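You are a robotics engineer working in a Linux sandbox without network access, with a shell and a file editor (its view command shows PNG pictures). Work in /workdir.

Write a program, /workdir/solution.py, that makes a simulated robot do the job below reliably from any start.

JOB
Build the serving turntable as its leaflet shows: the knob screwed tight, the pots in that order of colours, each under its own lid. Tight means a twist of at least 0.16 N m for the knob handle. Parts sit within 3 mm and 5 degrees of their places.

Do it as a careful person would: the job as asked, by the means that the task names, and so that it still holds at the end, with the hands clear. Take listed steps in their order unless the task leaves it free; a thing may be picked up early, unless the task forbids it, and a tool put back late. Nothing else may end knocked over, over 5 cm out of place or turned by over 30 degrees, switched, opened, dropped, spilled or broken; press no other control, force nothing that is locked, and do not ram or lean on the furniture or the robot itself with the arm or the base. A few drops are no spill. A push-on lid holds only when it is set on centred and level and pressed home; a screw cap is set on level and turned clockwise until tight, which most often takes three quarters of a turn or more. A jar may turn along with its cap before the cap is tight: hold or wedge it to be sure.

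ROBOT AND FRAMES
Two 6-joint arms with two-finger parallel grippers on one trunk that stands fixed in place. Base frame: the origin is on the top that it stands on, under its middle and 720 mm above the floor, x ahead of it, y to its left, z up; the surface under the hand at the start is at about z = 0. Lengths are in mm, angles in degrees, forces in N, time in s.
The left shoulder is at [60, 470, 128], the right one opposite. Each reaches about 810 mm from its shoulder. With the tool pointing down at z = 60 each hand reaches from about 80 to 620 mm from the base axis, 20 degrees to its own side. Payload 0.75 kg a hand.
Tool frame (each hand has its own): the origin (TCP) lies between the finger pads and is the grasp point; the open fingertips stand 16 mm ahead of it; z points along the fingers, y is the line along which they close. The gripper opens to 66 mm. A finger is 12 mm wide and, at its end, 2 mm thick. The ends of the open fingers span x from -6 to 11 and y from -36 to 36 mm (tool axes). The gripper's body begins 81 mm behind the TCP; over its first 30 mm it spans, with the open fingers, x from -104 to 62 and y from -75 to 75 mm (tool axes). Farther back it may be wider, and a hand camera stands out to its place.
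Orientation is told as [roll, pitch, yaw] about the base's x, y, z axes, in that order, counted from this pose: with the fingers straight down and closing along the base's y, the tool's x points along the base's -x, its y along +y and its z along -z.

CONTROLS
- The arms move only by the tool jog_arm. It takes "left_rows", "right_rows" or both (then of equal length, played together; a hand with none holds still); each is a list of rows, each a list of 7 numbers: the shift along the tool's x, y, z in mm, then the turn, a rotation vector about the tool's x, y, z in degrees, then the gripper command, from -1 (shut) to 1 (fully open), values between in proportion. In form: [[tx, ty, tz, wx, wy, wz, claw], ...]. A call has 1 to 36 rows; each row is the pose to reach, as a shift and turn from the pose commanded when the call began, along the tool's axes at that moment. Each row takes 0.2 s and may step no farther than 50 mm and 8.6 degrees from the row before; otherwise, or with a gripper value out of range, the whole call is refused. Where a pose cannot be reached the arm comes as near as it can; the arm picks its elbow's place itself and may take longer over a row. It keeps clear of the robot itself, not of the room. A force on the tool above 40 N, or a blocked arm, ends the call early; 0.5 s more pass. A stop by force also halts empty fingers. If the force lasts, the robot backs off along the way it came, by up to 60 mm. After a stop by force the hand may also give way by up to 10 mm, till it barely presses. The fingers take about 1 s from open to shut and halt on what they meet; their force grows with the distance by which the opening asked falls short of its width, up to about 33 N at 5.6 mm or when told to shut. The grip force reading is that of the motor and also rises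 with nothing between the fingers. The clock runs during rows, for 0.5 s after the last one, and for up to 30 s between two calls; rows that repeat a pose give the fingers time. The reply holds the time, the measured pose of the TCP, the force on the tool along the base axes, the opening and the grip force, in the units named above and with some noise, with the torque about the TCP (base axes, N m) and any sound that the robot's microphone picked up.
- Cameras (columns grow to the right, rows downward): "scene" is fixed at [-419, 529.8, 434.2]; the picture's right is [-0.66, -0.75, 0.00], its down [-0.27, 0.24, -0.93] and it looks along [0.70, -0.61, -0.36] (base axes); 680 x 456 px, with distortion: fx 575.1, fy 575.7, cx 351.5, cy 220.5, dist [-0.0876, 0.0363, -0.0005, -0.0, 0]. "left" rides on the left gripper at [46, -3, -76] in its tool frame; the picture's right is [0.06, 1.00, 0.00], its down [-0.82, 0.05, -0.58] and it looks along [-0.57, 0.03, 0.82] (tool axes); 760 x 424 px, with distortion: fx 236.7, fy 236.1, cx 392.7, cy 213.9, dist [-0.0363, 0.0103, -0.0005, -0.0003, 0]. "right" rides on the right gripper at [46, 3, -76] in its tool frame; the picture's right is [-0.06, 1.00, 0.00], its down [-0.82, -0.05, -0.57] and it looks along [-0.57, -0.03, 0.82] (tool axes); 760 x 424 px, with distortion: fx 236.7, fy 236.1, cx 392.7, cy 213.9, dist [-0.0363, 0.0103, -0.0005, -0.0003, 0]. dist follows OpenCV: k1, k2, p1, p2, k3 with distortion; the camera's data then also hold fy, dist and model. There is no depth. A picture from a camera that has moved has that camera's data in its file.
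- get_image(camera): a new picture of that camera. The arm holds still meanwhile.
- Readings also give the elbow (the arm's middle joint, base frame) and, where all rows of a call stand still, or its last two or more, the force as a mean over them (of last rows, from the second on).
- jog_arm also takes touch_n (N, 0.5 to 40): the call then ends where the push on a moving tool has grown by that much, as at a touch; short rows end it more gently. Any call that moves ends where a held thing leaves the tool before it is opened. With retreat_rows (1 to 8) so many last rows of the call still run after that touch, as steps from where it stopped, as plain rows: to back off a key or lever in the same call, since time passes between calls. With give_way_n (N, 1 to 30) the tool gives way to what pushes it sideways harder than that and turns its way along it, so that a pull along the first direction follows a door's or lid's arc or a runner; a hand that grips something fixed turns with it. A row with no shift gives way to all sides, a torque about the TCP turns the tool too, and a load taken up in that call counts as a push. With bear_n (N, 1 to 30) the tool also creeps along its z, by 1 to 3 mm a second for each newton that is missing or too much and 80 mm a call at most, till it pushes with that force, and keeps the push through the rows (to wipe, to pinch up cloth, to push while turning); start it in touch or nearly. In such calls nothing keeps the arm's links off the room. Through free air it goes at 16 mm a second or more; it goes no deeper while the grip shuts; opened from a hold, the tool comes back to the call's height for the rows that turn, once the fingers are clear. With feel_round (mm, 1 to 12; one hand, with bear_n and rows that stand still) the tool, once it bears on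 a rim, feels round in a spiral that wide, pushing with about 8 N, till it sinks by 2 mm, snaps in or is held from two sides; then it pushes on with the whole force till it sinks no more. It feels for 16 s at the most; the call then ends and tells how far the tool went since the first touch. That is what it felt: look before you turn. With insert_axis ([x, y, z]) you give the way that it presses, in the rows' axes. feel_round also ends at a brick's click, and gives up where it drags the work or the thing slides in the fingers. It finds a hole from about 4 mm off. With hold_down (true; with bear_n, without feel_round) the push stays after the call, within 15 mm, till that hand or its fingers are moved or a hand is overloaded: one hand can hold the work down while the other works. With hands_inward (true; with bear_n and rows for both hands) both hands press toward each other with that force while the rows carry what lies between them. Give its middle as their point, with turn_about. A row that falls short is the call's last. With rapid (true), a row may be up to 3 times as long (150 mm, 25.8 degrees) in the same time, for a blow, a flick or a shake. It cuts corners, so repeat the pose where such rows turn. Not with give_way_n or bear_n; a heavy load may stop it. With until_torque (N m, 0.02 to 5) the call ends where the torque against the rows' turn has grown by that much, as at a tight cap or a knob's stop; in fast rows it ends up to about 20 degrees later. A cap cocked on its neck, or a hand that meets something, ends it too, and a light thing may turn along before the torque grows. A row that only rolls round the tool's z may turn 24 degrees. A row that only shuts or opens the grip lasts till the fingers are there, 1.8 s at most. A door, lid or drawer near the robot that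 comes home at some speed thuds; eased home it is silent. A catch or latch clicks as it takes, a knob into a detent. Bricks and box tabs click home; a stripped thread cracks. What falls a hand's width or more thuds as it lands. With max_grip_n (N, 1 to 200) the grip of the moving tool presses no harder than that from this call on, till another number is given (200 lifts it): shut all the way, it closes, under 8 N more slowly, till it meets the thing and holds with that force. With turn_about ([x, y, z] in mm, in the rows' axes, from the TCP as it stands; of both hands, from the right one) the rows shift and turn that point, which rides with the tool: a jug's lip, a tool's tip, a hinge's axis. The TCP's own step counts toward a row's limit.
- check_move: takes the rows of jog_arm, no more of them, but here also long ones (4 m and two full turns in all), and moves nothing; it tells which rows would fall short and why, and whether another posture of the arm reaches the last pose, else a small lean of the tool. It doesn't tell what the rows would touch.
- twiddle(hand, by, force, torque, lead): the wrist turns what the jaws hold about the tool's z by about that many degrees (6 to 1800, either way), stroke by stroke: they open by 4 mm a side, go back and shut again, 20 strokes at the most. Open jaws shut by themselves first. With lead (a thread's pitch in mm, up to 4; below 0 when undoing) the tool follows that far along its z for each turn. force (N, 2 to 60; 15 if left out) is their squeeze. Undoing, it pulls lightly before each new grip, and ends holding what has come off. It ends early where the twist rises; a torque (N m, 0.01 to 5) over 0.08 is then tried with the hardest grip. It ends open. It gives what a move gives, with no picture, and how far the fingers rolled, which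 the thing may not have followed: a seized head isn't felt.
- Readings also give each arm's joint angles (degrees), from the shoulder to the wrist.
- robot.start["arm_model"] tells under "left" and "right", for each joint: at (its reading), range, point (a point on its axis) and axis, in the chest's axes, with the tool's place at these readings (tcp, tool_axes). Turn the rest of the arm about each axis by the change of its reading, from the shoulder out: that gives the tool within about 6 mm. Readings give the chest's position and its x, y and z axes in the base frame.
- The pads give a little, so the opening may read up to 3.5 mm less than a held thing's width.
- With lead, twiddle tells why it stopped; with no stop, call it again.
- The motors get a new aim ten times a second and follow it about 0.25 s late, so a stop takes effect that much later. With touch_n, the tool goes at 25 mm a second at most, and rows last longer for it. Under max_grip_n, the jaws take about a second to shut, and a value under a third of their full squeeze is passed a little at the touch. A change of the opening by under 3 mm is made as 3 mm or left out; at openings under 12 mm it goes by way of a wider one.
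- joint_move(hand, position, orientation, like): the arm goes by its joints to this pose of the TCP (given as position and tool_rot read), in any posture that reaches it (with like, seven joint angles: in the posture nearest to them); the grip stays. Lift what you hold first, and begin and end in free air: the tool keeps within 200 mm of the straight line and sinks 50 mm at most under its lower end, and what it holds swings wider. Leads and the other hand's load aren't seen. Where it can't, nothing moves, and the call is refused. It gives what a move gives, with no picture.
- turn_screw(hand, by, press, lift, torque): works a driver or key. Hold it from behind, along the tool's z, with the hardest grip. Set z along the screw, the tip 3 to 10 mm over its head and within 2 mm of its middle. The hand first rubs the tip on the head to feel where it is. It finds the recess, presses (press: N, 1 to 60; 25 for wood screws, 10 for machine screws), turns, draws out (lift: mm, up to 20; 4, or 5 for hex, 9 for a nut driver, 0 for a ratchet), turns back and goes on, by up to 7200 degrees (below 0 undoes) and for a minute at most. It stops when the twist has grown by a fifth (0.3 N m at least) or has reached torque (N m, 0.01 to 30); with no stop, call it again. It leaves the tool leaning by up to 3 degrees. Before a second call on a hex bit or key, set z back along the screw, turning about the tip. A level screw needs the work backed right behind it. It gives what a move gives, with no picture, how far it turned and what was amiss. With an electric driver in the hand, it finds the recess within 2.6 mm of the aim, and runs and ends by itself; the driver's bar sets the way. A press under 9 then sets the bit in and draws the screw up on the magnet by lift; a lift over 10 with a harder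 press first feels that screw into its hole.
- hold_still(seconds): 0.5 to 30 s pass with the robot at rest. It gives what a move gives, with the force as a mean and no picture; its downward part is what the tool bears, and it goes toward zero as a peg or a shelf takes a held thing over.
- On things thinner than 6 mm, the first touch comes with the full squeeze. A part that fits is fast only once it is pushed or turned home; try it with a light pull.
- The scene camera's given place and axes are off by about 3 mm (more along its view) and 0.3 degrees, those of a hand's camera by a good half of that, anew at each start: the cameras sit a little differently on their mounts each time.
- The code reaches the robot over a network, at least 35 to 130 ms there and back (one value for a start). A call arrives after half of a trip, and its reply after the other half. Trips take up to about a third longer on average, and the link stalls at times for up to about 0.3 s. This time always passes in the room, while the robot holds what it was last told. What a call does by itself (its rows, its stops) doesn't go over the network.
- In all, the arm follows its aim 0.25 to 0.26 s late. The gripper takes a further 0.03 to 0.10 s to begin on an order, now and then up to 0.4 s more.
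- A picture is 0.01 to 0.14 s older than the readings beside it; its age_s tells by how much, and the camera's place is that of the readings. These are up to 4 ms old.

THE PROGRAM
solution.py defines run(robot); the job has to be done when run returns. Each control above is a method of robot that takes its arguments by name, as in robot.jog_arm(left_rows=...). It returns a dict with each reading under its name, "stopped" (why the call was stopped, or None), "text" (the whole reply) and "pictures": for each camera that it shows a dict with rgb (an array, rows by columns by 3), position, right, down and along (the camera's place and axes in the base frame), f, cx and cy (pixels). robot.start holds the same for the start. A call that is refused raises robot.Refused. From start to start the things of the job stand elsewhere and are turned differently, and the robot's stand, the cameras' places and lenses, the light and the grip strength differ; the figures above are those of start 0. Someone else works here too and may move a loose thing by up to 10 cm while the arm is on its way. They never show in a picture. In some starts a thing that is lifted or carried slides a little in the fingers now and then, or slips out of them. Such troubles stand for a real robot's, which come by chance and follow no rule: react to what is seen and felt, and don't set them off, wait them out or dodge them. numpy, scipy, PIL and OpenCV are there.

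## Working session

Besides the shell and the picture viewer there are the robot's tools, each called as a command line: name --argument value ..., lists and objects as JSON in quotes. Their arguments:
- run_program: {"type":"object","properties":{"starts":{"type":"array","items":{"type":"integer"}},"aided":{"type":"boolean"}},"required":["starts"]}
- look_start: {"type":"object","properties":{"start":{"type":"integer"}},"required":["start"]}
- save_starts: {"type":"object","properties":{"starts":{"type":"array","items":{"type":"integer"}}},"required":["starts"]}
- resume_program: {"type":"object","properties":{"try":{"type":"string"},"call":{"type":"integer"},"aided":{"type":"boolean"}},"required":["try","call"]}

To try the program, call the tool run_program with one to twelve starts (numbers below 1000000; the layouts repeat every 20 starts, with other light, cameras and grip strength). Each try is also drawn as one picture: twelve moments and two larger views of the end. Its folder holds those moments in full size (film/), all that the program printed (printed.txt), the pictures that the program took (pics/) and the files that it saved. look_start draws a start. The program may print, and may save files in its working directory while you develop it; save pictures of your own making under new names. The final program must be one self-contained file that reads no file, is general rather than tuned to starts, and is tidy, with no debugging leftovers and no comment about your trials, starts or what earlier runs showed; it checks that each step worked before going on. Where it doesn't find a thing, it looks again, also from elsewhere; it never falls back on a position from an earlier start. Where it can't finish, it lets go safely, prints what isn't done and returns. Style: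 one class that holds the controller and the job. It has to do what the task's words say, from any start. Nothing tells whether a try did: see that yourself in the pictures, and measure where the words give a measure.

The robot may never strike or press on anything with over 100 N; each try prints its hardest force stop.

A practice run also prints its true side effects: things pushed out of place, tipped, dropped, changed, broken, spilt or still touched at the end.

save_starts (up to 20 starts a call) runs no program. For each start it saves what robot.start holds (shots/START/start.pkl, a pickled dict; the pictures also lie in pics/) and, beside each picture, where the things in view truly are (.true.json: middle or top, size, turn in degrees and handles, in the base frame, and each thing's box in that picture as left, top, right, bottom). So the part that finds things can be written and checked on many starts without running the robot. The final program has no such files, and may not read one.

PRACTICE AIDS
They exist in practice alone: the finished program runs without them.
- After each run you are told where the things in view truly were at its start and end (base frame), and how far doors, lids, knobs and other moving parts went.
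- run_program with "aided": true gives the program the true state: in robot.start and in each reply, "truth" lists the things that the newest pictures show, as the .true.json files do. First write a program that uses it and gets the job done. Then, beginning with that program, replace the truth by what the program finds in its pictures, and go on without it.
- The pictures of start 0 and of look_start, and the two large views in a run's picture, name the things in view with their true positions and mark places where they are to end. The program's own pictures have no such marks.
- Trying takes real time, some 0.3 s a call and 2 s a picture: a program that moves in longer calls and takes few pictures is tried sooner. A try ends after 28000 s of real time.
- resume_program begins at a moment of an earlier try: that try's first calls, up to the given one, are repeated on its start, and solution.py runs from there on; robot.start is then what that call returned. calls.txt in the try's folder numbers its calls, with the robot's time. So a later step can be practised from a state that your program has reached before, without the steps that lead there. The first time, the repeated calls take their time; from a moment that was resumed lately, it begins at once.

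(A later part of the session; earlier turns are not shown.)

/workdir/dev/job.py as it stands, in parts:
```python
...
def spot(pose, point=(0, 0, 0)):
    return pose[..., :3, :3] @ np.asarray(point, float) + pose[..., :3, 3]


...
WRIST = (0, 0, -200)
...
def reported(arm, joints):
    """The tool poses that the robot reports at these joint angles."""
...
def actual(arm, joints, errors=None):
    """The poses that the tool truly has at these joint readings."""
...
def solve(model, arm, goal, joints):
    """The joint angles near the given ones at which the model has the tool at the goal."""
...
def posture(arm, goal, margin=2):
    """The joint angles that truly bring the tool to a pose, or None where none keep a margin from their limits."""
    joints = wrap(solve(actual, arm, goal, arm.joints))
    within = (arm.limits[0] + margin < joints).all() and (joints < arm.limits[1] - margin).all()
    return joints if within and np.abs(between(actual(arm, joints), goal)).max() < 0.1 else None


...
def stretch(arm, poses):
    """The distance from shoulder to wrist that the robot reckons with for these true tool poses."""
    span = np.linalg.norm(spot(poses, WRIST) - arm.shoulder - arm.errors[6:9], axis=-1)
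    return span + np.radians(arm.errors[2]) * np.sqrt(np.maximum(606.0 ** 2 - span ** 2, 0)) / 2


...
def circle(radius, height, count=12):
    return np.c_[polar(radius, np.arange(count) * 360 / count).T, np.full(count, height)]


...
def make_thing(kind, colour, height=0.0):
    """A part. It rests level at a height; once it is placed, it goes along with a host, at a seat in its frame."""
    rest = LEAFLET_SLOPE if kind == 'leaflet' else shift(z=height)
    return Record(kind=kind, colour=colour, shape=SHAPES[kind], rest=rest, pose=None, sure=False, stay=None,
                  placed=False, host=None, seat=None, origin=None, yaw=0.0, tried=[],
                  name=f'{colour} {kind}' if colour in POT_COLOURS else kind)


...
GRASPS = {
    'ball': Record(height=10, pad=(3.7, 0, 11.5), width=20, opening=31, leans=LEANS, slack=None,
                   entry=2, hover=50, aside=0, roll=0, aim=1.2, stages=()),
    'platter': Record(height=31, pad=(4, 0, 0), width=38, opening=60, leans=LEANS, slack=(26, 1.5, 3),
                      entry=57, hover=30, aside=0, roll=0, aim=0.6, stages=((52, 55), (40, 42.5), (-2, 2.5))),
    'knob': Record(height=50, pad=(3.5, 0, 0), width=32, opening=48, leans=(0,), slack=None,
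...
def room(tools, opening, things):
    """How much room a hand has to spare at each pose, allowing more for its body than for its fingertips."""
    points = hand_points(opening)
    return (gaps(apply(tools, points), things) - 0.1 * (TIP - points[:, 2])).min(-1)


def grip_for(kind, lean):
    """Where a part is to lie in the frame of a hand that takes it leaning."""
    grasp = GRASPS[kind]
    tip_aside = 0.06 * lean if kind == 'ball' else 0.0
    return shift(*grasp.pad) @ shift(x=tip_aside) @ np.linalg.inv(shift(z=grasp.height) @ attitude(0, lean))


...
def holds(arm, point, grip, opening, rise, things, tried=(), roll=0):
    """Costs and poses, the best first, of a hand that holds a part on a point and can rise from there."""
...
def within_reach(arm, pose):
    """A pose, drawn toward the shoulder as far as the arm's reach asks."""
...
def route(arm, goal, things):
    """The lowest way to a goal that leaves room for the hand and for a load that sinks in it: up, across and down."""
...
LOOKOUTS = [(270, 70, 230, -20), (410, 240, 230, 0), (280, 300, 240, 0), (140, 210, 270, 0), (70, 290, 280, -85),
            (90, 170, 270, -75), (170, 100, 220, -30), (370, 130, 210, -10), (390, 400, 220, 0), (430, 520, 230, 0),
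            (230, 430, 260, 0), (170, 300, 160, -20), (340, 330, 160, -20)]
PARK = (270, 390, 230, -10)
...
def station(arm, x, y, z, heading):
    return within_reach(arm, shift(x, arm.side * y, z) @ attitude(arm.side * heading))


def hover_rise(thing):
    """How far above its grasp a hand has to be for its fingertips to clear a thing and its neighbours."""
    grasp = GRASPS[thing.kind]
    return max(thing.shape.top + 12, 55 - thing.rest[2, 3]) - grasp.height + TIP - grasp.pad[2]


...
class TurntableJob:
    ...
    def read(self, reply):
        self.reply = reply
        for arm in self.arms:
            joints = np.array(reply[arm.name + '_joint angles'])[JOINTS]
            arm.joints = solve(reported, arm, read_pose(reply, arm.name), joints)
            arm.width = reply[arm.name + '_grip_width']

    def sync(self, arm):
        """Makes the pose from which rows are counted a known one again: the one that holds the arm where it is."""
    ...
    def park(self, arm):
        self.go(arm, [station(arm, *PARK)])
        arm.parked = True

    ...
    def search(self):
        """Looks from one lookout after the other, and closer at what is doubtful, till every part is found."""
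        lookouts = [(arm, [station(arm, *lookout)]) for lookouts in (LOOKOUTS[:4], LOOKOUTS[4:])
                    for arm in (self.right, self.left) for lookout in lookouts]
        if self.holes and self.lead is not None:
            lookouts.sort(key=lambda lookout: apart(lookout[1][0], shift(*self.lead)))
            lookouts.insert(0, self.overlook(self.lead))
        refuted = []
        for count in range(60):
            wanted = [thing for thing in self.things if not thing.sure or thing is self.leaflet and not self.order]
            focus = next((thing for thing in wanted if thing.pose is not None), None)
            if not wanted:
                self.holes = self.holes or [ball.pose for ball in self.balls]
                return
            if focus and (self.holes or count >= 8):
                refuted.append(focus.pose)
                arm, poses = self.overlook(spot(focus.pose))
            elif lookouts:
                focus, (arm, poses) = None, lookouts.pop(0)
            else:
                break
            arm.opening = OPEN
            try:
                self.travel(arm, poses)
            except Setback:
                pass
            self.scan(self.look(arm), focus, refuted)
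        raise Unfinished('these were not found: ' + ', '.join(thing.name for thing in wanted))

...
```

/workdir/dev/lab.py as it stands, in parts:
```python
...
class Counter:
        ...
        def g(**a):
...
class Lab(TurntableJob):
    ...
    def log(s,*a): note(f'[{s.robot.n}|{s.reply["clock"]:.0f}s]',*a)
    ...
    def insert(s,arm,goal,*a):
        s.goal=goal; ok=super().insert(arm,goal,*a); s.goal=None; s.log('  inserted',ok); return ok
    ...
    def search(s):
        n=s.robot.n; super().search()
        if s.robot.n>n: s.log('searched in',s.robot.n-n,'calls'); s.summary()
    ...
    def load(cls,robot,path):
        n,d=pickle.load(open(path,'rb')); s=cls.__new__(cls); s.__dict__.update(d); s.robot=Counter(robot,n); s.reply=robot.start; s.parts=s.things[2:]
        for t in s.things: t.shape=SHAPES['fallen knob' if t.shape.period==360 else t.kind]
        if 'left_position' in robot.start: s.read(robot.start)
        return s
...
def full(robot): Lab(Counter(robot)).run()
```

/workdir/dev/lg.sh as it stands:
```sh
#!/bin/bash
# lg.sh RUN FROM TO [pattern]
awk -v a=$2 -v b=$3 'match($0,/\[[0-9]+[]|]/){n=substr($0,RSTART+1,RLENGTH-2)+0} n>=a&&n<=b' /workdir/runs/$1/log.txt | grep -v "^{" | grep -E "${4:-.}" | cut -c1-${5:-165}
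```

```bash
cd /workdir/dev; cat parts/c_pictures.py parts/d_shapes.py; cat build.py
```

```text
# ---------------------------------------------------------------- pictures

# One finger in the tool's frame, y counted outward from its pad: its sharp edges near the tip, and a hull.
FINGER_EDGES = np.array([[(8.7, 1, 16), (16.6, 7, -14)], [(8.8, 0, 16), (-1.5, 0, 16)],
                         [(-1.4, 0, 16), (-6.7, 0, -14)]])
FINGER_HULL = np.array([(10.5, 0, 17), (10.5, 3, 17), (-2.5, 0, 17), (-18, 0, -62), (0, 0, -66), (17, 24, -30),
                        (15, 90, -36), (0, 60, -66)])


def make_view(picture, pose):
    """A picture with what is read off it: tones and their grain for edges, shades for colours."""
    rgb = picture['rgb'].astype(np.float32)
    tone = cv2.GaussianBlur(np.log(rgb + 25), (0, 0), 0.7)
    across, down = (cv2.Sobel(tone, cv2.CV_32F, *order) / 8 for order in ((1, 0), (0, 1)))
    grain = np.dstack([(across ** 2 - down ** 2).sum(2), 2 * (across * down).sum(2)])
    grain = cv2.GaussianBlur(grain / (np.linalg.norm(grain, axis=2, keepdims=True) + 0.003), (0, 0), 1.5)
    shades = np.log(cv2.GaussianBlur(rgb, (0, 0), 1) + 8) @ np.float32([[1, 0, 1 / 3], [-1, -1, 1 / 3], [0, 1, 1 / 3]])
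    # Where red is overexposed, it is reckoned from how yellow the pixel is.
    red = np.minimum(-0.7 * shades[..., 1], 0.2)
    shades[..., 0] = np.where(rgb[..., 0] > 250, np.maximum(shades[..., 0], red), shades[..., 0])
    return Record(pose=pose, picture=picture, tone=tone, grain=grain, shades=shades, lens=np.asarray(picture['dist']),
                  focal=np.array([picture['f'], picture['fy']]), centre=np.array([picture['cx'], picture['cy']]))


def project(view, points):
    local = (points - view.pose[:3, 3]) @ view.pose[:3, :3]
    flat = local[..., :2] / np.maximum(local[..., 2:], 1.0)
    square = np.minimum((flat * flat).sum(-1, keepdims=True), 6.0)
    flat = flat * (1 + square * (view.lens[0] + square * view.lens[1]) + 2 * flat @ view.lens[[3, 2], None])
    return np.clip((flat + square * view.lens[[3, 2]]) * view.focal + view.centre, -5000, 5000)


def sample(image, pixels, blend=True, outside=0.0):
    flat = pixels.reshape(-1, 2).astype(np.float32)
    padded = np.resize(flat, (len(flat) // 256 + 1, 256, 2))
    values = cv2.remap(image, padded, None, cv2.INTER_LINEAR if blend else cv2.INTER_NEAREST,
                       borderValue=(outside,) * 4)
    return values.reshape((-1,) + image.shape[2:])[:len(flat)].reshape(pixels.shape[:-1] + image.shape[2:])


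def paint(image, view, points, value):
    """Fills the picture's hull of the points."""
    ahead = (points - view.pose[:3, 3]) @ view.pose[:3, 2] > 3
    if ahead.sum() > 2:
        cv2.fillConvexPoly(image, cv2.convexHull(project(view, points[ahead]).round().astype(np.int32)), value)


def normals_at(view, points, along, outward):
    """Where contour points lie in the picture, and the contour's outward normals there."""
    pixels = project(view, points)
    normals = (project(view, points + 0.2 * along) - pixels)[..., ::-1] * (1, -1)
    side = np.sign((normals * (project(view, points + 0.2 * outward) - pixels)).sum(-1, keepdims=True))
    return pixels, normals * side / (np.linalg.norm(normals, axis=-1, keepdims=True) + 1e-9)


def find_edges(view, pixels, normals, brighter, window):
    """The nearest strong edge along each normal; brighter is +1 or -1 where the inside is known to be so."""
    steps = np.arange(-window - 1, window + 1.01, 0.5)
    tones = sample(view.tone, pixels[:, None] + steps[:, None] * normals[:, None])
    slopes = tones[:, 2:] - tones[:, :-2]
    strength = np.where(brighter[:, None] * slopes.sum(2) > 0, 0, np.linalg.norm(slopes, axis=2))
    before, here, after = strength[:, :-2], strength[:, 1:-1], strength[:, 2:]
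    merit = ((here >= before) & (here > after)) * np.sqrt(here) * np.exp(-1.4 * (steps[2:-2] / window) ** 2)
    best = np.arange(len(pixels)), merit.argmax(1)
    bend = np.minimum(before[best] - 2 * here[best] + after[best], -1e-6)
    offsets = steps[2:-2][best[1]] + np.clip(0.25 * (before[best] - after[best]) / bend, -0.5, 0.5)
    return pixels + offsets[:, None] * normals, (merit[best] > 0) & (here[best] > 0.055)


def segments(ends, count):
    """Points along straight edges, and the edges' directions there."""
    ends = np.asarray(ends, float)
    way = ends[:, 1:] - ends[:, :1]
    points = ends[:, :1] + np.linspace(0.12, 0.88, count)[:, None] * way
    return points.reshape(-1, 3), np.repeat(way[:, 0] / np.linalg.norm(way, axis=2), count, 0)


def camera_offset(pictures, mount):
    """How far the camera sits from its given place, by where its pictures show the open fingertips."""
    view = make_view(pictures[0], mount)
    grey = cv2.GaussianBlur(np.mean([picture['rgb'] for picture in pictures], (0, 3)).astype(np.float32), (0, 0), 1)
    points, along = segments(FINGER_EDGES + (0, OPEN / 2, 0), 10)
    outward = np.repeat([(1, 0, 0), (0, -1, 0), (0, -1, 0)], 10, 0)
    points, along, outward = (np.vstack([part, part * (1, -1, 1)]) for part in (points, along, outward))
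    grid, best = np.mgrid[-6:7, -6:7, -8:9].reshape(3, -1).T, np.zeros(3)
    for step in (1.0, 0.25, 0.06):
        pixels, normals = normals_at(view, points - (best + step * grid)[:, None], along, outward)
        contrast = sample(grey, pixels + 1.2 * normals) - sample(grey, pixels - 1.2 * normals)
        best = best + step * grid[contrast.sum(1).argmax()]
    return best


# ---------------------------------------------------------------- the parts

# How high each part sits above the foot of its host, and a ball above the table while it lies in its block.
BALL_SEAT, PLATTER_SEAT, KNOB_SEAT, POT_SEAT, LID_SEAT, BALL_BLOCK = 22.0, 42.0, 45.0, 10.0, 35.0, 11.0
RINGS = [polar(75, 60 * index) for index in range(6)]
WELLS = [polar(77.1, 90 + 72 * index) for index in range(5)]
DRAWN_POTS = [0.4 * well for well in WELLS]
KNOB_FOOT, KNOB_HEAD = [(0, 0), (12.2, 0), (12.4, 13.5), (8.5, 19.5)], [(15.8, 34), (15.7, 47.5), (0, 54)]
# The knob as it lies on its side, from a level frame under its head with x toward its foot.
ON_ITS_SIDE = shift(z=15.4) @ turn(y=-86) @ shift(z=-41)
BALL_PROFILE = [(10 * np.cos(angle), 10 + 10 * np.sin(angle)) for angle in np.radians(np.arange(-70, 90, 10))]
# The leaflet leans back on its stand; its frame lies in the middle of its drawing "from above".
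LEAFLET_SLOPE = shift(z=59) @ turn(y=30) @ frame([(0, -1, 0), (0, 0, 1), (-1, 0, 0)], (0, 0, 0))
LEAFLET_CORNERS = np.array([(60, -69, 0), (60, 232, 0), (-360, 232, 0), (-360, -69, 0)])


def outline(profile, brighter=0, centre=(0, 0), play=0.15):
    """Samples of the contour of a convex turned solid; a profile of one (radius, height) is a plain circle.

    Brighter is +1 or -1 where the inside is known to be so, and play is how far the contour may lie off.
    """
    profile = np.array(profile, float)
    count = int(np.clip(1.3 * profile[:, 0].max(), 24, 80))
    outward = np.c_[polar(1, np.arange(count) * 360 / count).T, np.zeros(count)]
    return (np.tile(centre, (count, 1)), np.tile(np.resize(profile, (16, 2)), (count, 1, 1)),
            np.cross((0, 0, 1), outward), outward, np.full(count, brighter), np.full(count, play))


def side_outline(profile, pose):
    """Samples of the contour that a turned solid shows from above when it lies at a pose, its x axis upward."""
    corners = [(0, radius, height) for radius, height in profile]
    corners = apply(pose, corners + [(0, -radius, height) for _, radius, height in corners[::-1]][1:])
    points, along = segments(np.stack([corners[:-1], corners[1:]], 1), 5)
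    return (points[:, :2], np.tile((points * (0, 0, 1))[:, None, 1:], (1, 16, 1)), along, np.cross(along, (0, 0, 1)),
            np.zeros(len(points)), np.full(len(points), 0.6))


def circle(radius, height, count=12):
    return np.c_[polar(radius, np.arange(count) * 360 / count).T, np.full(count, height)]


def gather(outlines):
    centres, profiles, along, outward, brighter, play = (np.concatenate(column) for column in zip(*outlines))
    profiles = profiles if np.ptp(profiles[:, 2:] - profiles[:, :-2]) else profiles[:, :2]
    return Record(centres=centres, profiles=profiles, along=along, outward=outward, brighter=brighter, play=play)


def make_shape(rims, skin, around, solids, pattern=(), period=0):
    """What a kind of part looks like.

    Rims are the outlines round its axis and pattern the others, which repeat with the period. Skin are points that
    have its colour, around are points that have not, and solids are cylinders (radius, foot, top) that enclose it.
    """
    return Record(rims=gather(rims), edges=gather([*rims, *pattern]), skin=np.vstack(skin), around=around,
                  solids=solids, period=period, top=max([top for _, _, top in solids], default=0))


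def platter_shape(tops=(None,) * 5):
    """The platter; tops gives for each well the height of the rim of the pot or lid in it, if there is one."""
    wells = [outline([(radius, 17.7)], sign, well) for well, top in zip(WELLS, tops) if not top
             for radius, sign in ((32.9, 1), (29, -1))]
    wells += [outline([(28, POT_SEAT + 42), (28, top)], 0, well, 1.2) for well, top in zip(WELLS, tops) if top]
    return make_shape([outline([(115, 1), (115, 8.2)]), outline([(6.5, 44)], -1), outline([(18.9, 44)])],
                      [circle(50, 8), circle(108, 8)], circle(127, 0), [(115, 0, 18), (19, 18, 44)], wells, 72)


SHAPES = {
    'base': make_shape(
        [outline([(100, 1), (100, 20)], -1)], [circle(45, 20), circle(94, 20)], circle(112, 0),
        [(100, 0, 20), (6, 20, 99)],
        [outline([(radius, 30)], sign, ring) for ring in RINGS for radius, sign in ((14.55, 1), (10.3, -1))], 60),
    'platter': platter_shape(),
    'pot': make_shape([outline([(28, 42)]), outline([(24, 42)], -1)], [circle(26, 42)], circle(36, 42), [(28, 0, 42)]),
    'lid': make_shape([outline([(28, 9)])], [circle(23, 11), circle(14, 14, 6)], circle(36, 9),
                      [(28, 0, 11), (9, 11, 31)]),
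    'knob': make_shape([outline(KNOB_HEAD, play=0.4), outline([KNOB_FOOT[2], *KNOB_HEAD], -1, play=0.4)],
                       [circle(10, 46, 8), circle(0, 50, 1)], circle(28, 46), [(16, 0, 54)]),
    'fallen knob': make_shape([outline(1.55 * np.array(BALL_PROFILE), play=0.6)], [circle(8, 24, 8), circle(0, 30, 1)],
                              circle(28, 15), [(43, 0, 32)], [side_outline(KNOB_FOOT + KNOB_HEAD, ON_ITS_SIDE)], 360),
    'ball': make_shape([outline(BALL_PROFILE, play=0.35)], [circle(5, 15, 6), circle(0, 15, 1)], circle(18, 8),
                       [(10, 0, 20)]),
    'leaflet': make_shape([outline([(46, 0)], -1)], [circle(16, 0), circle(43, 0)], circle(52, 0), [],
                          [outline([(11, 0)], 0, pot) for pot in DRAWN_POTS], 72),
}
# Colours against the table's, on a log scale: red over green, blue over green, brightness; middle and spread.
COLOURS = {
    'red': ((.43, .09, -.35), (.13, .07, .35)), 'green': ((-.35, -.1, -.26), (.11, .1, .35)),
    'yellow': ((.04, -.42, -.07), (.06, .13, .35)), 'blue': ((-.31, .42, -.25), (.1, .1, .35)),
    'white': ((-.12, .19, .3), (.05, .06, .25)), 'steel': ((-.14, .22, .2), (.06, .07, .35)),
    'dark brown': ((.08, .07, -.62), (.06, .09, .22)), 'brown': ((.15, -.05, -.53), (.055, .09, .3)),
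    'walnut': ((.13, .03, -.62), (.06, .09, .28)), 'printed brown': ((.2, -.1, -.4), (.12, .15, .35)),
}
POT_COLOURS = ('red', 'green', 'yellow', 'blue', 'white')
# How well the colour has to match on parts whose outline alone says little.
LEAST_LIKENESS = {'steel': 0.66, 'walnut': 0.55}


def make_thing(kind, colour, height=0.0):
    """A part. It rests level at a height; once it is placed, it goes along with a host, at a seat in its frame."""
    rest = LEAFLET_SLOPE if kind == 'leaflet' else shift(z=height)
    return Record(kind=kind, colour=colour, shape=SHAPES[kind], rest=rest, pose=None, sure=False, stay=None,
                  placed=False, host=None, seat=None, origin=None, yaw=0.0, tried=[],
                  name=f'{colour} {kind}' if colour in POT_COLOURS else kind)


def contour(edges, poses, eye):
    """The points of outlines, in their own frame, that an eye sees as edges."""
    eye = np.einsum('...ji,...j->...i', poses[..., :3, :3], eye - poses[..., :3, 3])[..., None, :]
    ahead = ((eye[..., :2] - edges.centres) * edges.outward[:, :2]).sum(-1)
    steep = (edges.profiles[..., 0] - ahead[..., None]) / np.maximum(eye[..., 2:] - edges.profiles[..., 1], 1)
    corner = edges.profiles[np.arange(len(edges.centres)), steep.argmax(-1)]
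    return np.concatenate([edges.centres + corner[..., :1] * edges.outward[:, :2], corner[..., 1:]], -1)


def show(view, edges, poses):
    """Outlines at these poses: own points, pixels, normals, and which of them are in sight."""
    local = contour(edges, poses, spot(view.pose))
    axes = np.swapaxes(poses[..., :3, :3], -1, -2)
    points = apply(poses, local)
    pixels, normals = normals_at(view, points, edges.along @ axes, edges.outward @ axes)
    return local, pixels, normals, in_sight(view, points, pixels)


def in_sight(view, points, pixels):
    return sample(view.cover, pixels, False, 1000) < points[..., 2] + 3


def cover_up(view, things, target=None):
    """Notes for each pixel the height of the fingers or things that it shows; of a target only what juts up counts."""
    hulls = [apply(thing.pose, np.vstack([circle(radius, foot, 24), circle(radius, top, 24)]))
             for thing in things for radius, foot, top in thing.shape.solids[thing is target:]]
    hulls += [apply(thing.pose, LEAFLET_CORNERS) for thing in things if thing.kind == 'leaflet' and thing is not target]
    cover = np.full(view.tone.shape[:2], -100, np.float32)
    for hull in sorted(hulls, key=lambda points: points[:, 2].max()):
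        paint(cover, view, hull, float(hull[:, 2].max()))
    for side in (1, -1):
        paint(cover, view, apply(view.tool, (FINGER_HULL + (0, view.width / 2, 0)) * (1, side, 1)), 1000)
    cover[[0, -1]] = cover[:, [0, -1]] = 1000
    view.cover = cv2.dilate(cover, np.ones((5, 5), np.uint8))


def fit(view, edges, start, spread, windows):
    """Fits outlines to the picture's edges, leaning toward the starting pose by its spread."""
    pose, growth = start, 0.0
    nudges = motion(0.02 * np.eye(6))
    stiffness = np.diag(np.append(spread, 0.25) ** -2.0)
    for window in windows:
        local, pixels, normals, seen = show(view, edges, pose)
        marks, found = find_edges(view, pixels, normals, edges.brighter, window)
        misses = ((marks - pixels) * normals).sum(1) - growth
        slopes = ((project(view, apply(pose @ nudges, local)) - pixels) * normals).sum(2).T / 0.02
        slopes = np.c_[slopes, np.ones(len(slopes))]
        pull, change = stiffness @ np.append(between(pose, start), -growth), np.zeros(7)
        for _ in range(6):
            noise = 0.14 + edges.play ** 2 + ((misses - slopes @ change) * 1.6 / window) ** 2
            weighted = slopes.T * (seen & found) / noise
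            change = np.linalg.solve(weighted @ slopes + stiffness, weighted @ misses + pull)
        pose, growth = pose @ motion(change[:6]), growth + change[6]
    close = seen & found & (np.abs(misses - slopes @ change) < 0.6 + edges.play * np.median(np.hypot(*slopes.T[:2])))
    # What the edges alone tell of the pose, as a root of its weight and the offset that goes with it.
    weight, lean = weighted @ slopes, weighted @ (misses - slopes @ change)
    share = weight[:6, 6] / (weight[6, 6] + stiffness[6, 6])
    lean = lean[:6] - share * (lean[6] - stiffness[6, 6] * growth)
    doubt = np.linalg.inv(weight[:6, :6] - np.outer(share, weight[6, :6]) + 1e-4 * np.eye(6))
    root = np.linalg.inv(np.linalg.cholesky(doubt + np.diag([.3, .3, .3, .08, .08, .08]) ** 2))
    plenty = min(len(seen), 250)
    return Record(pose=pose, seen=seen.sum() / plenty, support=close.sum() / (seen.sum() + 2 + 0.02 * plenty),
                  root=root, offset=root @ doubt @ lean, relative=np.linalg.inv(view.pose) @ pose)


def edge_score(view, edges, poses):
    """How well the picture's edges run along the outlines, for each of many poses."""
    _, pixels, normals, seen = show(view, edges, poses)
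    wanted = np.stack([normals[..., 0] ** 2 - normals[..., 1] ** 2, 2 * normals.prod(-1)], -1)
    scores = (sample(view.grain, pixels) * wanted).sum(-1) * seen
    return scores.sum(-1) / (seen.sum(-1) + 0.25 * scores.shape[-1])


def likeness(view, colour, points):
    """What share of the points that are in sight has the colour."""
    pixels = project(view, points)
    seen = in_sight(view, points, pixels)
    middle, spread = COLOURS[colour]
    distance = (((sample(view.shades, pixels) - view.table - middle) / spread) ** 2).sum(-1)
    return (seen / (1 + (distance / 6) ** 2)).sum(-1) / (seen.sum(-1) + 0.1 * seen.shape[-1])


def table_shade(view, earlier):
    """The table's shade in a picture. Its colour is known after the first; its brightness goes with the exposure."""
    cover_up(view, [])
    points = grid(300, 10) + (*view.pose[:2, 3], 0)
    pixels = project(view, points)
    shades = sample(view.shades, pixels)[in_sight(view, points, pixels) & (abs(points[:, 0] - 280) < 190)]
    if earlier is None:
        return np.median(shades[shades[:, 2] > np.percentile(shades[:, 2], 30)], 0)
    bare = shades[(np.abs(shades - earlier) < (0.035, 0.045, 0.7)).all(1)]
    return np.append(earlier[:2], np.median(bare[:, 2])) if len(bare) > 30 else earlier


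def find(view, shape, colour, expected, span, spread, others):
    """The best fit of a shape within a span of an expected pose and clear of other things, or None."""
    def colour_score(shifts):
        inside, outside = (likeness(view, colour, apply(expected, points) + shifts[:, None])
                           for points in (shape.skin, shape.around))
        return inside * (1 - 0.6 * outside)

    step = max(0.6, (view.pose[2, 3] - expected[2, 3] - shape.skin[0, 2]) / 130, span / 250)
    shifts = grid(max(span - step, 0), 3 * step)
    shifts = shifts[vacant(spot(expected) + shifts, others)]
    scores = colour_score(shifts)
    best = np.argsort(-scores)[:160]
    shifts = (shifts[best[scores[best] > 0.2], None] + grid(step, step)).reshape(-1, 3)
    if not len(shifts):
        return None
    scores = colour_score(shifts) * edge_score(view, shape.rims, moved(expected, shifts))
    results = []
    while scores.max() > 0.04 and len(results) < 4:
        chosen = shifts[scores.argmax()]
        scores[np.linalg.norm(shifts - chosen, axis=1) < 5 * step] = 0
        pose = shift(*chosen) @ expected
        if shape.period:
            pose = fit(view, shape.rims, pose, (*spread[:5], 0.01), (10, 6, 4) if spread[2] > 3 else (4,)).pose
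            poses = pose @ motion(np.outer(np.arange(-shape.period / 2, shape.period / 2), np.eye(6)[5]))
            turned = between(pose, poses[edge_score(view, shape.edges, poses).argmax()])[5]
            pose = (pose if spread[2] > 3 else shift(*(spot(pose) - spot(expected))[:2]) @ expected) @ turn(z=turned)
        result = fit(view, shape.edges, pose, spread, (5, 3, 2, 2))
        result.shape, result.colour = shape, colour
        result.likeness = colour_score(spot(result.pose)[None] - spot(expected))[0]
        results.append(result)
        if result.support > 0.7 and result.likeness > 0.6:
            break
    results = [result for result in results if result.seen > 0.12 and result.support > 0.5
               and result.likeness > (0.22 if span < 50 and result.support > 0.65 else 0.35)]
    return max(results, key=lambda result: result.support * result.likeness, default=None)


def find_along(view, thing, heights, slide, tilt):
    """The fit of a thing that may be off in height by a range, and along the fingers and in tilt by about so much."""
    shifts = np.array([along * view.tool[:3, 0] + (0, 0, height) for height in np.arange(*heights, 0.5)
                       for along in np.arange(-3 * slide, 3 * slide + 0.1, 0.6)])
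    poses = moved(thing.pose, shifts)
    scores = edge_score(view, thing.shape.edges, poses) - 0.004 * np.linalg.norm(shifts, axis=1)
    spread = (slide, slide, max(slide, 1), tilt, tilt, 5)
    return fit(view, thing.shape.edges, poses[scores.argmax()], spread, (4, 4, 4, 3, 3, 2, 2))


def find_swing(view, knob):
    """The pose of the held knob, which may have swung about the pads, by the yellow edge of its brass foot."""
    cover_up(view, [])
    paint(view.cover, view, apply(knob.pose, np.vstack([circle(16.6, 33, 24), circle(16.6, 48, 24)])), 1000)
    pivot = frame(view.tool[:3, :3].T, spot(knob.pose, (0, 0, 42)))
    poses = pivot @ motion(np.outer(np.arange(-6, 35, 0.5), np.eye(6)[4])) @ np.linalg.inv(pivot) @ knob.pose
    _, pixels, normals, seen = show(view, gather([outline(KNOB_FOOT[1:3])]), poses)
    contrast = (sample(view.shades, pixels + 2 * normals) - sample(view.shades, pixels - 2 * normals))[..., 1]
    scores = (contrast * seen).sum(1) / (seen.sum(1) + 3)
    return poses[scores.argmax()] if scores.max() > 0.08 else None


def vacant(points, things):
    """Which points lie on the table where none of the things stands."""
    return (abs(points[:, 0] - 330) < 400) & (abs(points[:, 1]) < 680) & (gaps(points + (0, 0, 10), things) > 8)


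def read_colours(view, leaflet):
    """The colours of the pots in the leaflet's drawing, counter-clockwise, or None where they aren't plain."""
    rings = [apply(leaflet.pose, circle(7.5, 0) + (*pot, 0)) for pot in DRAWN_POTS]
    if not all(in_sight(view, ring, project(view, ring)).all() for ring in rings):
        return None
    shades = np.array([np.median(sample(view.shades, project(view, ring)), 0) - view.table for ring in rings])
    misses = {order: np.linalg.norm((shades - [COLOURS[colour][0] for colour in order])[:, :2], axis=1).max()
              for order in permutations(POT_COLOURS)}
    first, second = sorted(misses, key=misses.get)[:2]
    return first if misses[first] < 0.7 * misses[second] else None


def calibrate(arms, sightings, stays):
    """Adjusts the arms' errors and the things' places so that all sightings agree, and tells how well they do.

    A stay is a level pose at which a thing has stood untouched; a sighting refers to one of them.
    """
    count, size = len(sightings), len(ERROR_SPREAD)
    hand, stay, joints, relative, root, offset = (np.array([getattr(sighting, name) for sighting in sightings])
                                                  for name in ('hand', 'stay', 'joints', 'relative', 'root', 'offset'))

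    def misfit(errors, places):
        cameras = np.empty((count, 4, 4))
        for index, arm in enumerate(arms):
            cameras[hand == index] = actual(arm, joints[hand == index], errors[index]) @ true_mount(arm, errors[index])
        return np.einsum('nij,nj->ni', root, between(cameras @ relative, places[stay])) - offset

    errors, places = np.array([arm.errors for arm in arms]), np.array(stays)
    stiffness = np.concatenate([ERROR_SPREAD ** -2.0] * 2 + [np.full(3 * len(stays), 1e-3)])
    level, rows = [0, 1, 5], np.arange(count)
    for scale in (30, 10, 4, 3):
        misses, slopes = misfit(errors, places), np.zeros((count, 6, len(stiffness)))
        for index, nudge in enumerate(0.01 * np.eye(size)):
            slopes[rows, :, hand * size + index] = (misfit(errors + nudge, places) - misses) / 0.01
        for index, nudge in enumerate(motion(0.01 * np.eye(6)[level])):
            slopes[rows, :, 2 * size + 3 * stay + index] = (misfit(errors, places @ nudge) - misses) / 0.01
        weights = np.repeat(1 / (1 + (misses ** 2).sum(1) / scale ** 2), 6)
        slopes = slopes.reshape(6 * count, -1)
        pull = stiffness * np.concatenate([errors.ravel(), np.zeros(3 * len(stays))])
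        change = -np.linalg.solve(slopes.T * weights @ slopes + np.diag(stiffness),
                                  slopes.T * weights @ misses.ravel() + pull)
        errors = errors + change[:2 * size].reshape(2, size)
        places = places @ motion(change[2 * size:].reshape(-1, 3) @ np.eye(6)[level])
    for arm, values in zip(arms, errors):
        arm.errors = values
    stays[:] = places
    return np.linalg.norm(misses, axis=1)


import glob,sys
s=''.join(open(f).read().rstrip('\n')+'\n\n\n' for f in sorted(glob.glob('/workdir/dev/parts/*.py'))).rstrip('\n')+'\n'
open('/workdir/dev/job.py','w').write(s)
if len(sys.argv)>1: open('/workdir/solution.py','w').write(s)
```

```bash
cd /workdir/dev; cat > t29.py <<'E'
from lab import *
import glob,re,ast
L={}
for f in sorted(glob.glob('/workdir/runs/05[014]_*/log.txt')):
    k=int(re.search(r'start(\d+)',f)[1])%20
    for l in open(f):
        if l.startswith("{'base'"):
            i=l.index('} [')+1; L[k]=(ast.literal_eval(l[:i]),ast.literal_eval(l[i:].strip())); break
pickle.dump(L,open('layouts.pkl','wb'))
n,d=pickle.load(open(sorted(glob.glob('/workdir/runs/054_start2044/ck_*.pkl'))[3],'rb'))
import matplotlib; matplotlib.use('Agg'); import matplotlib.pyplot as plt
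fig,ax=plt.subplots(1,5,figsize=(20,6))
for a,(kind,armn,z) in zip(ax,[('pot','right',0),('lid','right',0),('knob','right',0),('ball','left',11),('platter','left',0)]):
    arm=d[armn]; arm.joints=posture(arm,station(arm,*PARK)); t=make_thing(kind,'red',z); g=GRASPS[kind]
    xs=np.arange(0,801,25); ys=arm.side*np.arange(-100,651,25); M=np.zeros((len(xs),len(ys)))
    for i,x in enumerate(xs):
        for j,y in enumerate(ys):
            M[i,j]=any(next(holds(arm,np.array([x,y,z],float),grip_for(kind,l),g.opening,hover_rise(t),[]),None) is not None for l in g.leans)
    a.pcolormesh(ys,xs,M,cmap='Greens',vmin=0,vmax=3); a.set_title(kind); a.set_aspect('equal'); a.invert_xaxis()
    P=np.array([p for D,B in L.values() for p in (B if kind=='ball' else [v for k,v in D.items() if k.endswith(kind)])]); a.plot(P[:,1],P[:,0],'k.')
plt.tight_layout(); plt.savefig('/workdir/view/a.png',dpi=70)
print(len(L))
E
time python t29.py
```

```text
Traceback (most recent call last):
  File "/workdir/dev/t29.py", line 11, in <module>
    import matplotlib; matplotlib.use('Agg'); import matplotlib.pyplot as plt
    ^^^^^^^^^^^^^^^^^
ModuleNotFoundError: No module named 'matplotlib'

real	0m0.418s
user	0m0.548s
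sys	0m0.046s
```

```bash
cd /workdir/dev; python - <<'E'
s=open('t29.py').read()
i=s.index('import matplotlib')
s=s[:i]+'''ims=[]
for kind,armn,z in [('pot','right',0),('lid','right',0),('knob','right',0),('ball','left',11),('platter','left',0)]:
    arm=d[armn]; arm.joints=posture(arm,station(arm,*PARK)); t=make_thing(kind,'red',z); g=GRASPS[kind]
    im=np.full((420,380,3),255,np.uint8); px=lambda x,y:(int((arm.side*y+100)/2),int(410-x/2))
    for x in np.arange(0,801,25):
        for y in arm.side*np.arange(-100,651,25):
            if any(next(holds(arm,np.array([x,y,z],float),grip_for(kind,l),g.opening,hover_rise(t),[]),None) is not None for l in g.leans):
                u=np.array(px(x,y)); cv2.rectangle(im,tuple(u-6),tuple(u+6),(170,230,170),-1)
    P=np.array([p for D,B in L.values() for p in (B if kind=='ball' else [v for k,v in D.items() if k.endswith(kind)])])
    for p in P: cv2.circle(im,px(*p),2,(0,0,0),-1)
    print(kind,P.min(0),P.max(0))
    for k in range(0,801,100): cv2.putText(im,str(k),px(k,-100*arm.side),0,.35,(0,0,200)); cv2.putText(im,str(k),px(0,k*arm.side),0,.35,(200,0,0))
    cv2.putText(im,kind,(200,15),0,.5,(0,0,0)); ims.append(im)
cv2.imwrite('/workdir/view/a.png',np.hstack(ims))
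'''
open('t29.py','w').write(s)
E
time python t29.py
```

```text
pot [ 292 -391] [ 611 -142]
lid [  87 -492] [408 -42]
knob [ 370 -490] [ 513 -336]
ball [18 37] [218 445]
platter [284 167] [377 316]
real	0m27.867s
user	0m28.007s
sys	0m0.056s
```

View /workdir/view/a.png

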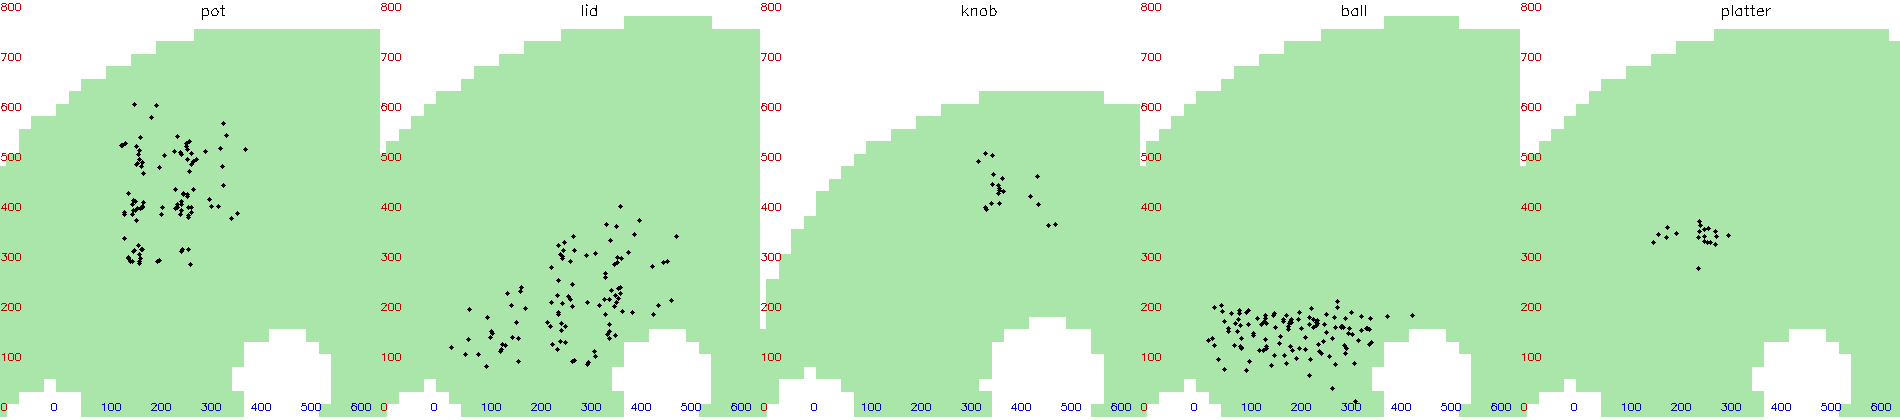

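```bash
cd /workdir/runs; grep -H "Setback\|Not done" */printed.txt | grep -v "^0[012]" | sed 's/\/printed.txt:/ /; s/Setback: //' | awk '{k=$1; $1=""; a[k]=a[k] ";" $0} END{for(k in a) print k, a[k]}' | sort | cut -c1-230
```

```text
034_start2001 ; [373] the blue pot is not where it was
034_start2005 ; [532] the yellow lid has slipped out
034_start27 ; [332] the green pot is not where it was
035_start2002 ; not in its seat: knob; Not done, as these were not found: knob. Not placed: red pot, green pot, yellow pot, blue pot, white pot, red lid, green lid, yellow lid, blue lid, white lid, knob. The knob is not tight.
036_start2002 ; [206] the platter is not where it was
040_start17 ; raise Setback(f'the {thing.name} was not gripped'); job.the knob was not gripped
043_start2006 ; [195] the hand did not get round the ball; [542] the white lid is not where it was; [615] the green lid has slipped out
043_start2008 ; [226] the knob has slipped out; [448] the white pot has slipped out
044_start2010 ; [240] the knob is not where it was
044_start2011 ; [192] the platter is not where it was
044_start2013 ; [347] the red pot is not where it was
044_start2014 ; [449] the blue lid is not where it was; [488] the blue lid has shifted in the fingers
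044_start2015 ; Not done, as these were not found: ball. Not placed: platter, red pot, green pot, yellow pot, blue pot, white pot, red lid, green lid, yellow lid, blue lid, white lid, knob, ball, ball, ball, ball, ball, ball. The 
044_start2018 ; [390] the green pot has slipped out
044_start2019 ; [354] the yellow pot has shifted in the fingers; Not done, as these were not found: yellow pot. Not placed: red pot, yellow pot, blue pot, white pot, red lid, green lid, yellow lid, blue lid, white lid.
048_start2018 ; Not done, as stop asked. Not placed: red pot, green pot, yellow pot, blue pot, white pot, red lid, green lid, yellow lid, blue lid, white lid.; the right hand finds no clear way
049_start2016 ; Not done, as stop asked. Not placed: red pot, green pot, yellow pot, blue pot, white pot, red lid, green lid, yellow lid, blue lid, white lid.; the right hand finds no clear way
050_start2018 ; [398] the blue pot has shifted in the fingers
050_start2019 ; [184] the platter has shifted in the fingers
050_start2020 ; [4] the left hand finds no clear way
051_start2025 ; [422] the red lid is not where it was
051_start2027 ; [385] the yellow pot is not where it was; [551] the green lid has slipped out
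051_start2028 ; [448] the blue pot has slipped out; [482] the blue pot has slipped out; [557] the white lid has slipped out
051_start2031 ; [187] the platter is not where it was
051_start2036 ; [193] the platter is not where it was
054_start2037 ; [379] the red pot has slipped out
054_start2038 ; [189] the platter has shifted in the fingers
054_start2041 ; [199] the platter is not where it was; [501] the white lid has slipped out
054_start2046 ; [360] the yellow pot has slipped out
054_start2047 ; [201] the platter is not where it was
```

```bash
cd /workdir/dev; head -12 ../runs/050_start2020/log.txt | cut -c1-220; head -8 ../runs/050_start2020/calls.txt; ./lg.sh 043_start2006 186 200 '' 170; tail -5 ../runs/049_start2016/log.txt | cut -c1-200
```

```text
=== STEP 0 placed 0 real 0
[4|4s] SETBACK the left hand finds no clear way
=== STEP 5 placed 0 real 4
[10|10s] look left [269.3  69.7 228.8]
[10|10s]   FIND base [ 354.6 -107.     6.4] seen 0.77 sup 0.88 like 0.61 tilt 3.2
[13|12s] look left [315.4 -13.7 185.2]
[13|12s]   see base [353.2 -83.3   1. ] seen 1.43 sup 0.91 like 0.62 tilt 0.7 d=[ 0.7 -0.3  1. ]
[16|16s] look left [313.3 -12.7 170.3]
[16|16s]   see base [352.7 -88.6   0.7] seen 1.34 sup 0.93 like 0.56 tilt 0.3 d=[-0.5 -0.5  0.7]
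[19|20s] look left [312.3 -13.8 169.3]
[19|20s]   see base [352.6 -88.   -0.5] seen 1.25 sup 0.92 like 0.63 tilt 0.2 d=[ 0.1  1.2 -0.5]
[22|23s] look left [293.7  25.1 138.5]
1 0.9 s joint_move
2 1.6 s joint_move
3 1.7 s check_move
4 4.1 s jog_arm
5 5.6 s jog_arm
6 6.4 s joint_move
7 7.2 s joint_move
8 7.2 s check_move
[186|251s] look left [337.6  49.3  82.8]
[186|251s]   see base [331.2 -21.3   0.1] seen 0.47 sup 0.77 like 0.62 tilt 0.1 d=[-0.1 -0.2  0.1]
[186|251s]   see ball [336.7  54.   22. ] seen 1.00 sup 0.76 like 0.87 tilt 0.0 d=[1.  0.3 0. ]
=== STEP 186 placed 5 real 218
  [187] refused way row 21, 22, 23, 24, 25 (row 21: the arm would meet the robot's body; short by 9.0 mm and 0.0 degrees; no clear
  [188] refused way row 19, 20, 21, 22, 23, 24, 25 (row 19: the arm would meet the robot's body; short by 8.0 mm and 0.0 degrees; 
  [189] refused way row 19, 20, 21, 22, 23, 24, 25 (row 19: the arm would meet the robot's body; short by 16.0 mm and 0.0 degrees;
  [190] refused way row 20, 21, 22, 23, 24, 25 (row 20: the arm would meet the robot's body; short by 6.0 mm and 0.0 degrees; no c
[193|256s] look left [139.4 359.9  71.8]
[193|256s]   see ball [135.8 364.7  11. ] seen 1.00 sup 0.83 like 0.78 tilt 0.0 d=[-1.4  1.2  0. ]
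  [194] jog_arm STOP ar as the arm can: row 8 (row 8: the arm would meet the robot's body; short by 4.0 mm and 0.0 degrees) right_p
[195|260s] SETBACK the hand did not get round the ball
=== STEP 196 placed 5 real 226
  [197] refused way row 13, 14, 15, 16, 17 (row 13: the arm would meet the robot's body; short by 20.0 mm and 0.0 degrees; no clea
  [198] refused way row 12, 13, 14, 15, 16, 17, 18 (row 12: the arm would meet the robot's body; short by 17.0 mm and 0.0 degrees;
  [199] refused way row 10, 11 (row 10: the arm would meet the robot's body; short by 5.0 mm and 0.0 degrees; no clear posture rea
  [200] refused way row 5, 6, 7, 8, 9, 10, 11, 12 (row 5: the arm would meet the robot's body; short by 5.0 mm and 9.0 degrees; no
[327|494s] look right [350.7 -21.6 168.9]
[327|494s]   see platter [351.2 -21.3  41.3] seen 1.22 sup 0.82 like 0.69 tilt 0.1 d=[ 0.5  0.3 -0.7]
[327|494s]   thread -2.2
=== STEP 327 placed 8 real 439
  [329] refused way row 23, 24 (row 23: joint 6 at its end (1 is at the shoulder); short by 5.0 mm and 176.0 degrees; another post
```

```bash
cd /workdir/dev; cat > /workdir/solution.py <<'E'
import sys; sys.path.insert(0,'/workdir/dev')
from lab import *
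def run(robot):
    s=Lab(Counter(robot)); a=s.left
    print('start',robot.start['left_joint angles'],robot.start['left_position'],a.joints)
    for arm in s.arms: s.sync(arm)
    print('synced',s.reply['left_joint angles'],s.reply['left_position'],a.joints,a.aim)
    s.park(s.right)
    print('parked',s.reply['left_joint angles'],s.reply['left_position'],a.joints,a.aim)
    g=station(a,*LOOKOUTS[0]); print(spot(g),posture(a,g),solve(actual,a,g,a.joints),stretch(a,actual(a,a.joints)))
    st=within_reach(a,actual(a,a.joints)); print(posture(a,st,-3),solve(actual,a,st,a.joints), room(st,66,[]))
    print(route(a,g,[]) is None)
E
```

```text
(no output)
```

resume_program --try "050_start2020" --call 0

```text
refused: call: 1 to 570 in that try
```

```bash
cd /workdir/dev; cat > /workdir/solution.py <<'E'
import sys; sys.path.insert(0,'/workdir/dev')
from lab import *
def run(robot):
    s=Lab.load(robot,'/workdir/runs/050_start2020/ck_0.pkl'); a=s.left
    print('parked',s.reply['left_joint angles'],s.reply['left_position'],a.joints,a.zero)
    g=station(a,*LOOKOUTS[0]); print(spot(g),posture(a,g),solve(actual,a,g,a.joints),stretch(a,actual(a,a.joints)))
    st=within_reach(a,actual(a,a.joints)); print(posture(a,st,-3),solve(actual,a,st,a.joints), room(st,66,[]))
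    print(route(a,g,[]) is None)
    pickle.dump(a,open('arm.pkl','wb'))
E
```

```text
(no output)
```

resume_program --try "050_start2020" --call 4

```text
start 2020: the program ran to its end; ended at 4 s after 0 calls; force stops 0; side effects: none; picture: runs/055_start2020/film.png
truly, at the start (base frame, mm): turntable base middle [356.0, -89.0, 50.0], turned -83.0 degrees; steel ball middle [147.0, 332.0, 21.0], turned -87.0 degrees; steel ball middle [150.0, 280.0, 21.0], turned -87.0 degrees; steel ball middle [153.0, 228.0, 21.0], turned -87.0 degrees; steel ball middle [156.0, 176.0, 21.0], turned -87.0 degrees; steel ball middle [159.0, 124.0, 21.0], turned -87.0 degrees; steel ball middle [162.0, 72.0, 21.0], turned -87.0 degrees; platter middle [353.0, 186.0, 22.0], turned -89.0 degrees; relish pot middle [394.0, -267.0, 21.0], turned -108.0 degrees; pot lid middle [119.0, -331.0, 16.0], turned -123.0 degrees; relish pot middle [551.0, -261.0, 21.0], turned -115.0 degrees; pot lid middle [147.0, -180.0, 16.0], turned -119.0 degrees; relish pot middle [295.0, -285.0, 21.0], turned -97.0 degrees; pot lid middle [296.0, -471.0, 16.0], turned -117.0 degrees; relish pot middle [522.0, -397.0, 21.0], turned -111.0 degrees; pot lid middle [217.0, -317.0, 16.0], turned -87.0 degrees
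truly, at the end (base frame, mm): turntable base middle [356.0, -89.0, 50.0], turned -83.0 degrees; steel ball middle [147.0, 332.0, 21.0], turned -87.0 degrees; steel ball middle [150.0, 280.0, 21.0], turned -87.0 degrees; steel ball middle [153.0, 228.0, 21.0], turned -87.0 degrees; steel ball middle [156.0, 176.0, 21.0], turned -87.0 degrees; steel ball middle [159.0, 124.0, 21.0], turned -87.0 degrees; steel ball middle [162.0, 72.0, 21.0], turned -87.0 degrees; platter middle [353.0, 186.0, 22.0], turned -89.0 degrees; relish pot middle [394.0, -267.0, 21.0], turned -108.0 degrees; pot lid middle [119.0, -331.0, 16.0], turned -123.0 degrees; relish pot middle [551.0, -261.0, 21.0], turned -115.0 degrees; pot lid middle [147.0, -180.0, 16.0], turned -119.0 degrees; relish pot middle [295.0, -285.0, 21.0], turned -97.0 degrees; pot lid middle [296.0, -471.0, 16.0], turned -117.0 degrees; relish pot middle [522.0, -397.0, 21.0], turned -111.0 degrees; pot lid middle [217.0, -317.0, 16.0], turned -87.0 degrees
parked [64.3, 52.2, 0.0, 11.2, 0.1, 119.0, 64.3] [290.9, -10.8, 199.5] [ 64.3  54.    7.5   0.1 120.9  64.3] [ 64.3  51.7  11.3   0.1 119.   64.2]
[270.  70. 230.] None [ 62.3  71.1 -41.4   0.1 150.3  42.3] 605.6706766939313
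None [ 64.3  62.5 -10.7   0.2 130.5  64.3] 182.19300406724193
True
```

```bash
cd /workdir/dev; cat > t30.py <<'E'
from lab import *
import glob
R=[]
for f in glob.glob('/workdir/shots/*/start.pkl'):
    s=pickle.load(open(f,'rb')); R.append((s['left_joint angles'][3],s['right_joint angles'][3],int(f.split('/')[-2]),s['left_position'],s['left_tool_rot'],s['left_joint angles'][5]))
for r in sorted(R)[:10]: print(r)
print(len(R), min(r[1] for r in R), sorted(R)[-1])
a=pickle.load(open('/workdir/runs/055_start2020/arm.pkl','rb'))
for e in range(2,32,3):
    j=a.joints.copy(); j[2]=e; print(e, np.linalg.norm(spot(reported(a,j),WRIST)-a.shoulder).round(2),end='; ')
E
python t30.py
```

```text
(14.6, 81.3, 1024, [353.1, 27.9, 217.0], [0.5, 0.3, -0.1], 117.4)
(14.9, 97.3, 1015, [353.3, 28.7, 215.4], [0.7, 0.5, 0.0], 117.3)
(16.0, 89.8, 1000, [290.2, -6.9, 215.7], [0.8, 0.4, -0.1], 116.9)
(16.8, 85.5, 13, [353.6, 29.1, 215.5], [0.7, 0.5, -0.2], 116.4)
(19.8, 83.5, 1033, [353.2, 30.4, 215.5], [0.7, 0.5, -0.2], 114.9)
(21.3, 82.4, 1002, [353.3, 31.7, 214.9], [0.9, 0.5, -0.1], 114.3)
(22.1, 75.7, 1058, [353.2, 31.9, 215.3], [0.7, 0.5, -0.1], 113.8)
(25.1, 73.7, 10, [353.1, 34.4, 216.1], [0.7, 0.4, -0.1], 112.4)
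(27.3, 84.1, 1021, [353.5, 35.6, 219.9], [0.0, -0.1, -0.1], 111.0)
(28.2, 81.5, 0, [290.2, 1.0, 215.7], [0.8, 0.4, -0.1], 111.0)
80 66.6 (99.3, 90.4, 1009, [394.9, 470.5, 203.7], [0.2, 0.7, -0.2], 85.4)
2 604.02; 5 605.09; 8 605.75; 11 606.0; 14 605.83; 17 605.24; 20 604.24; 23 602.83; 26 601.0; 29 598.76; 
```

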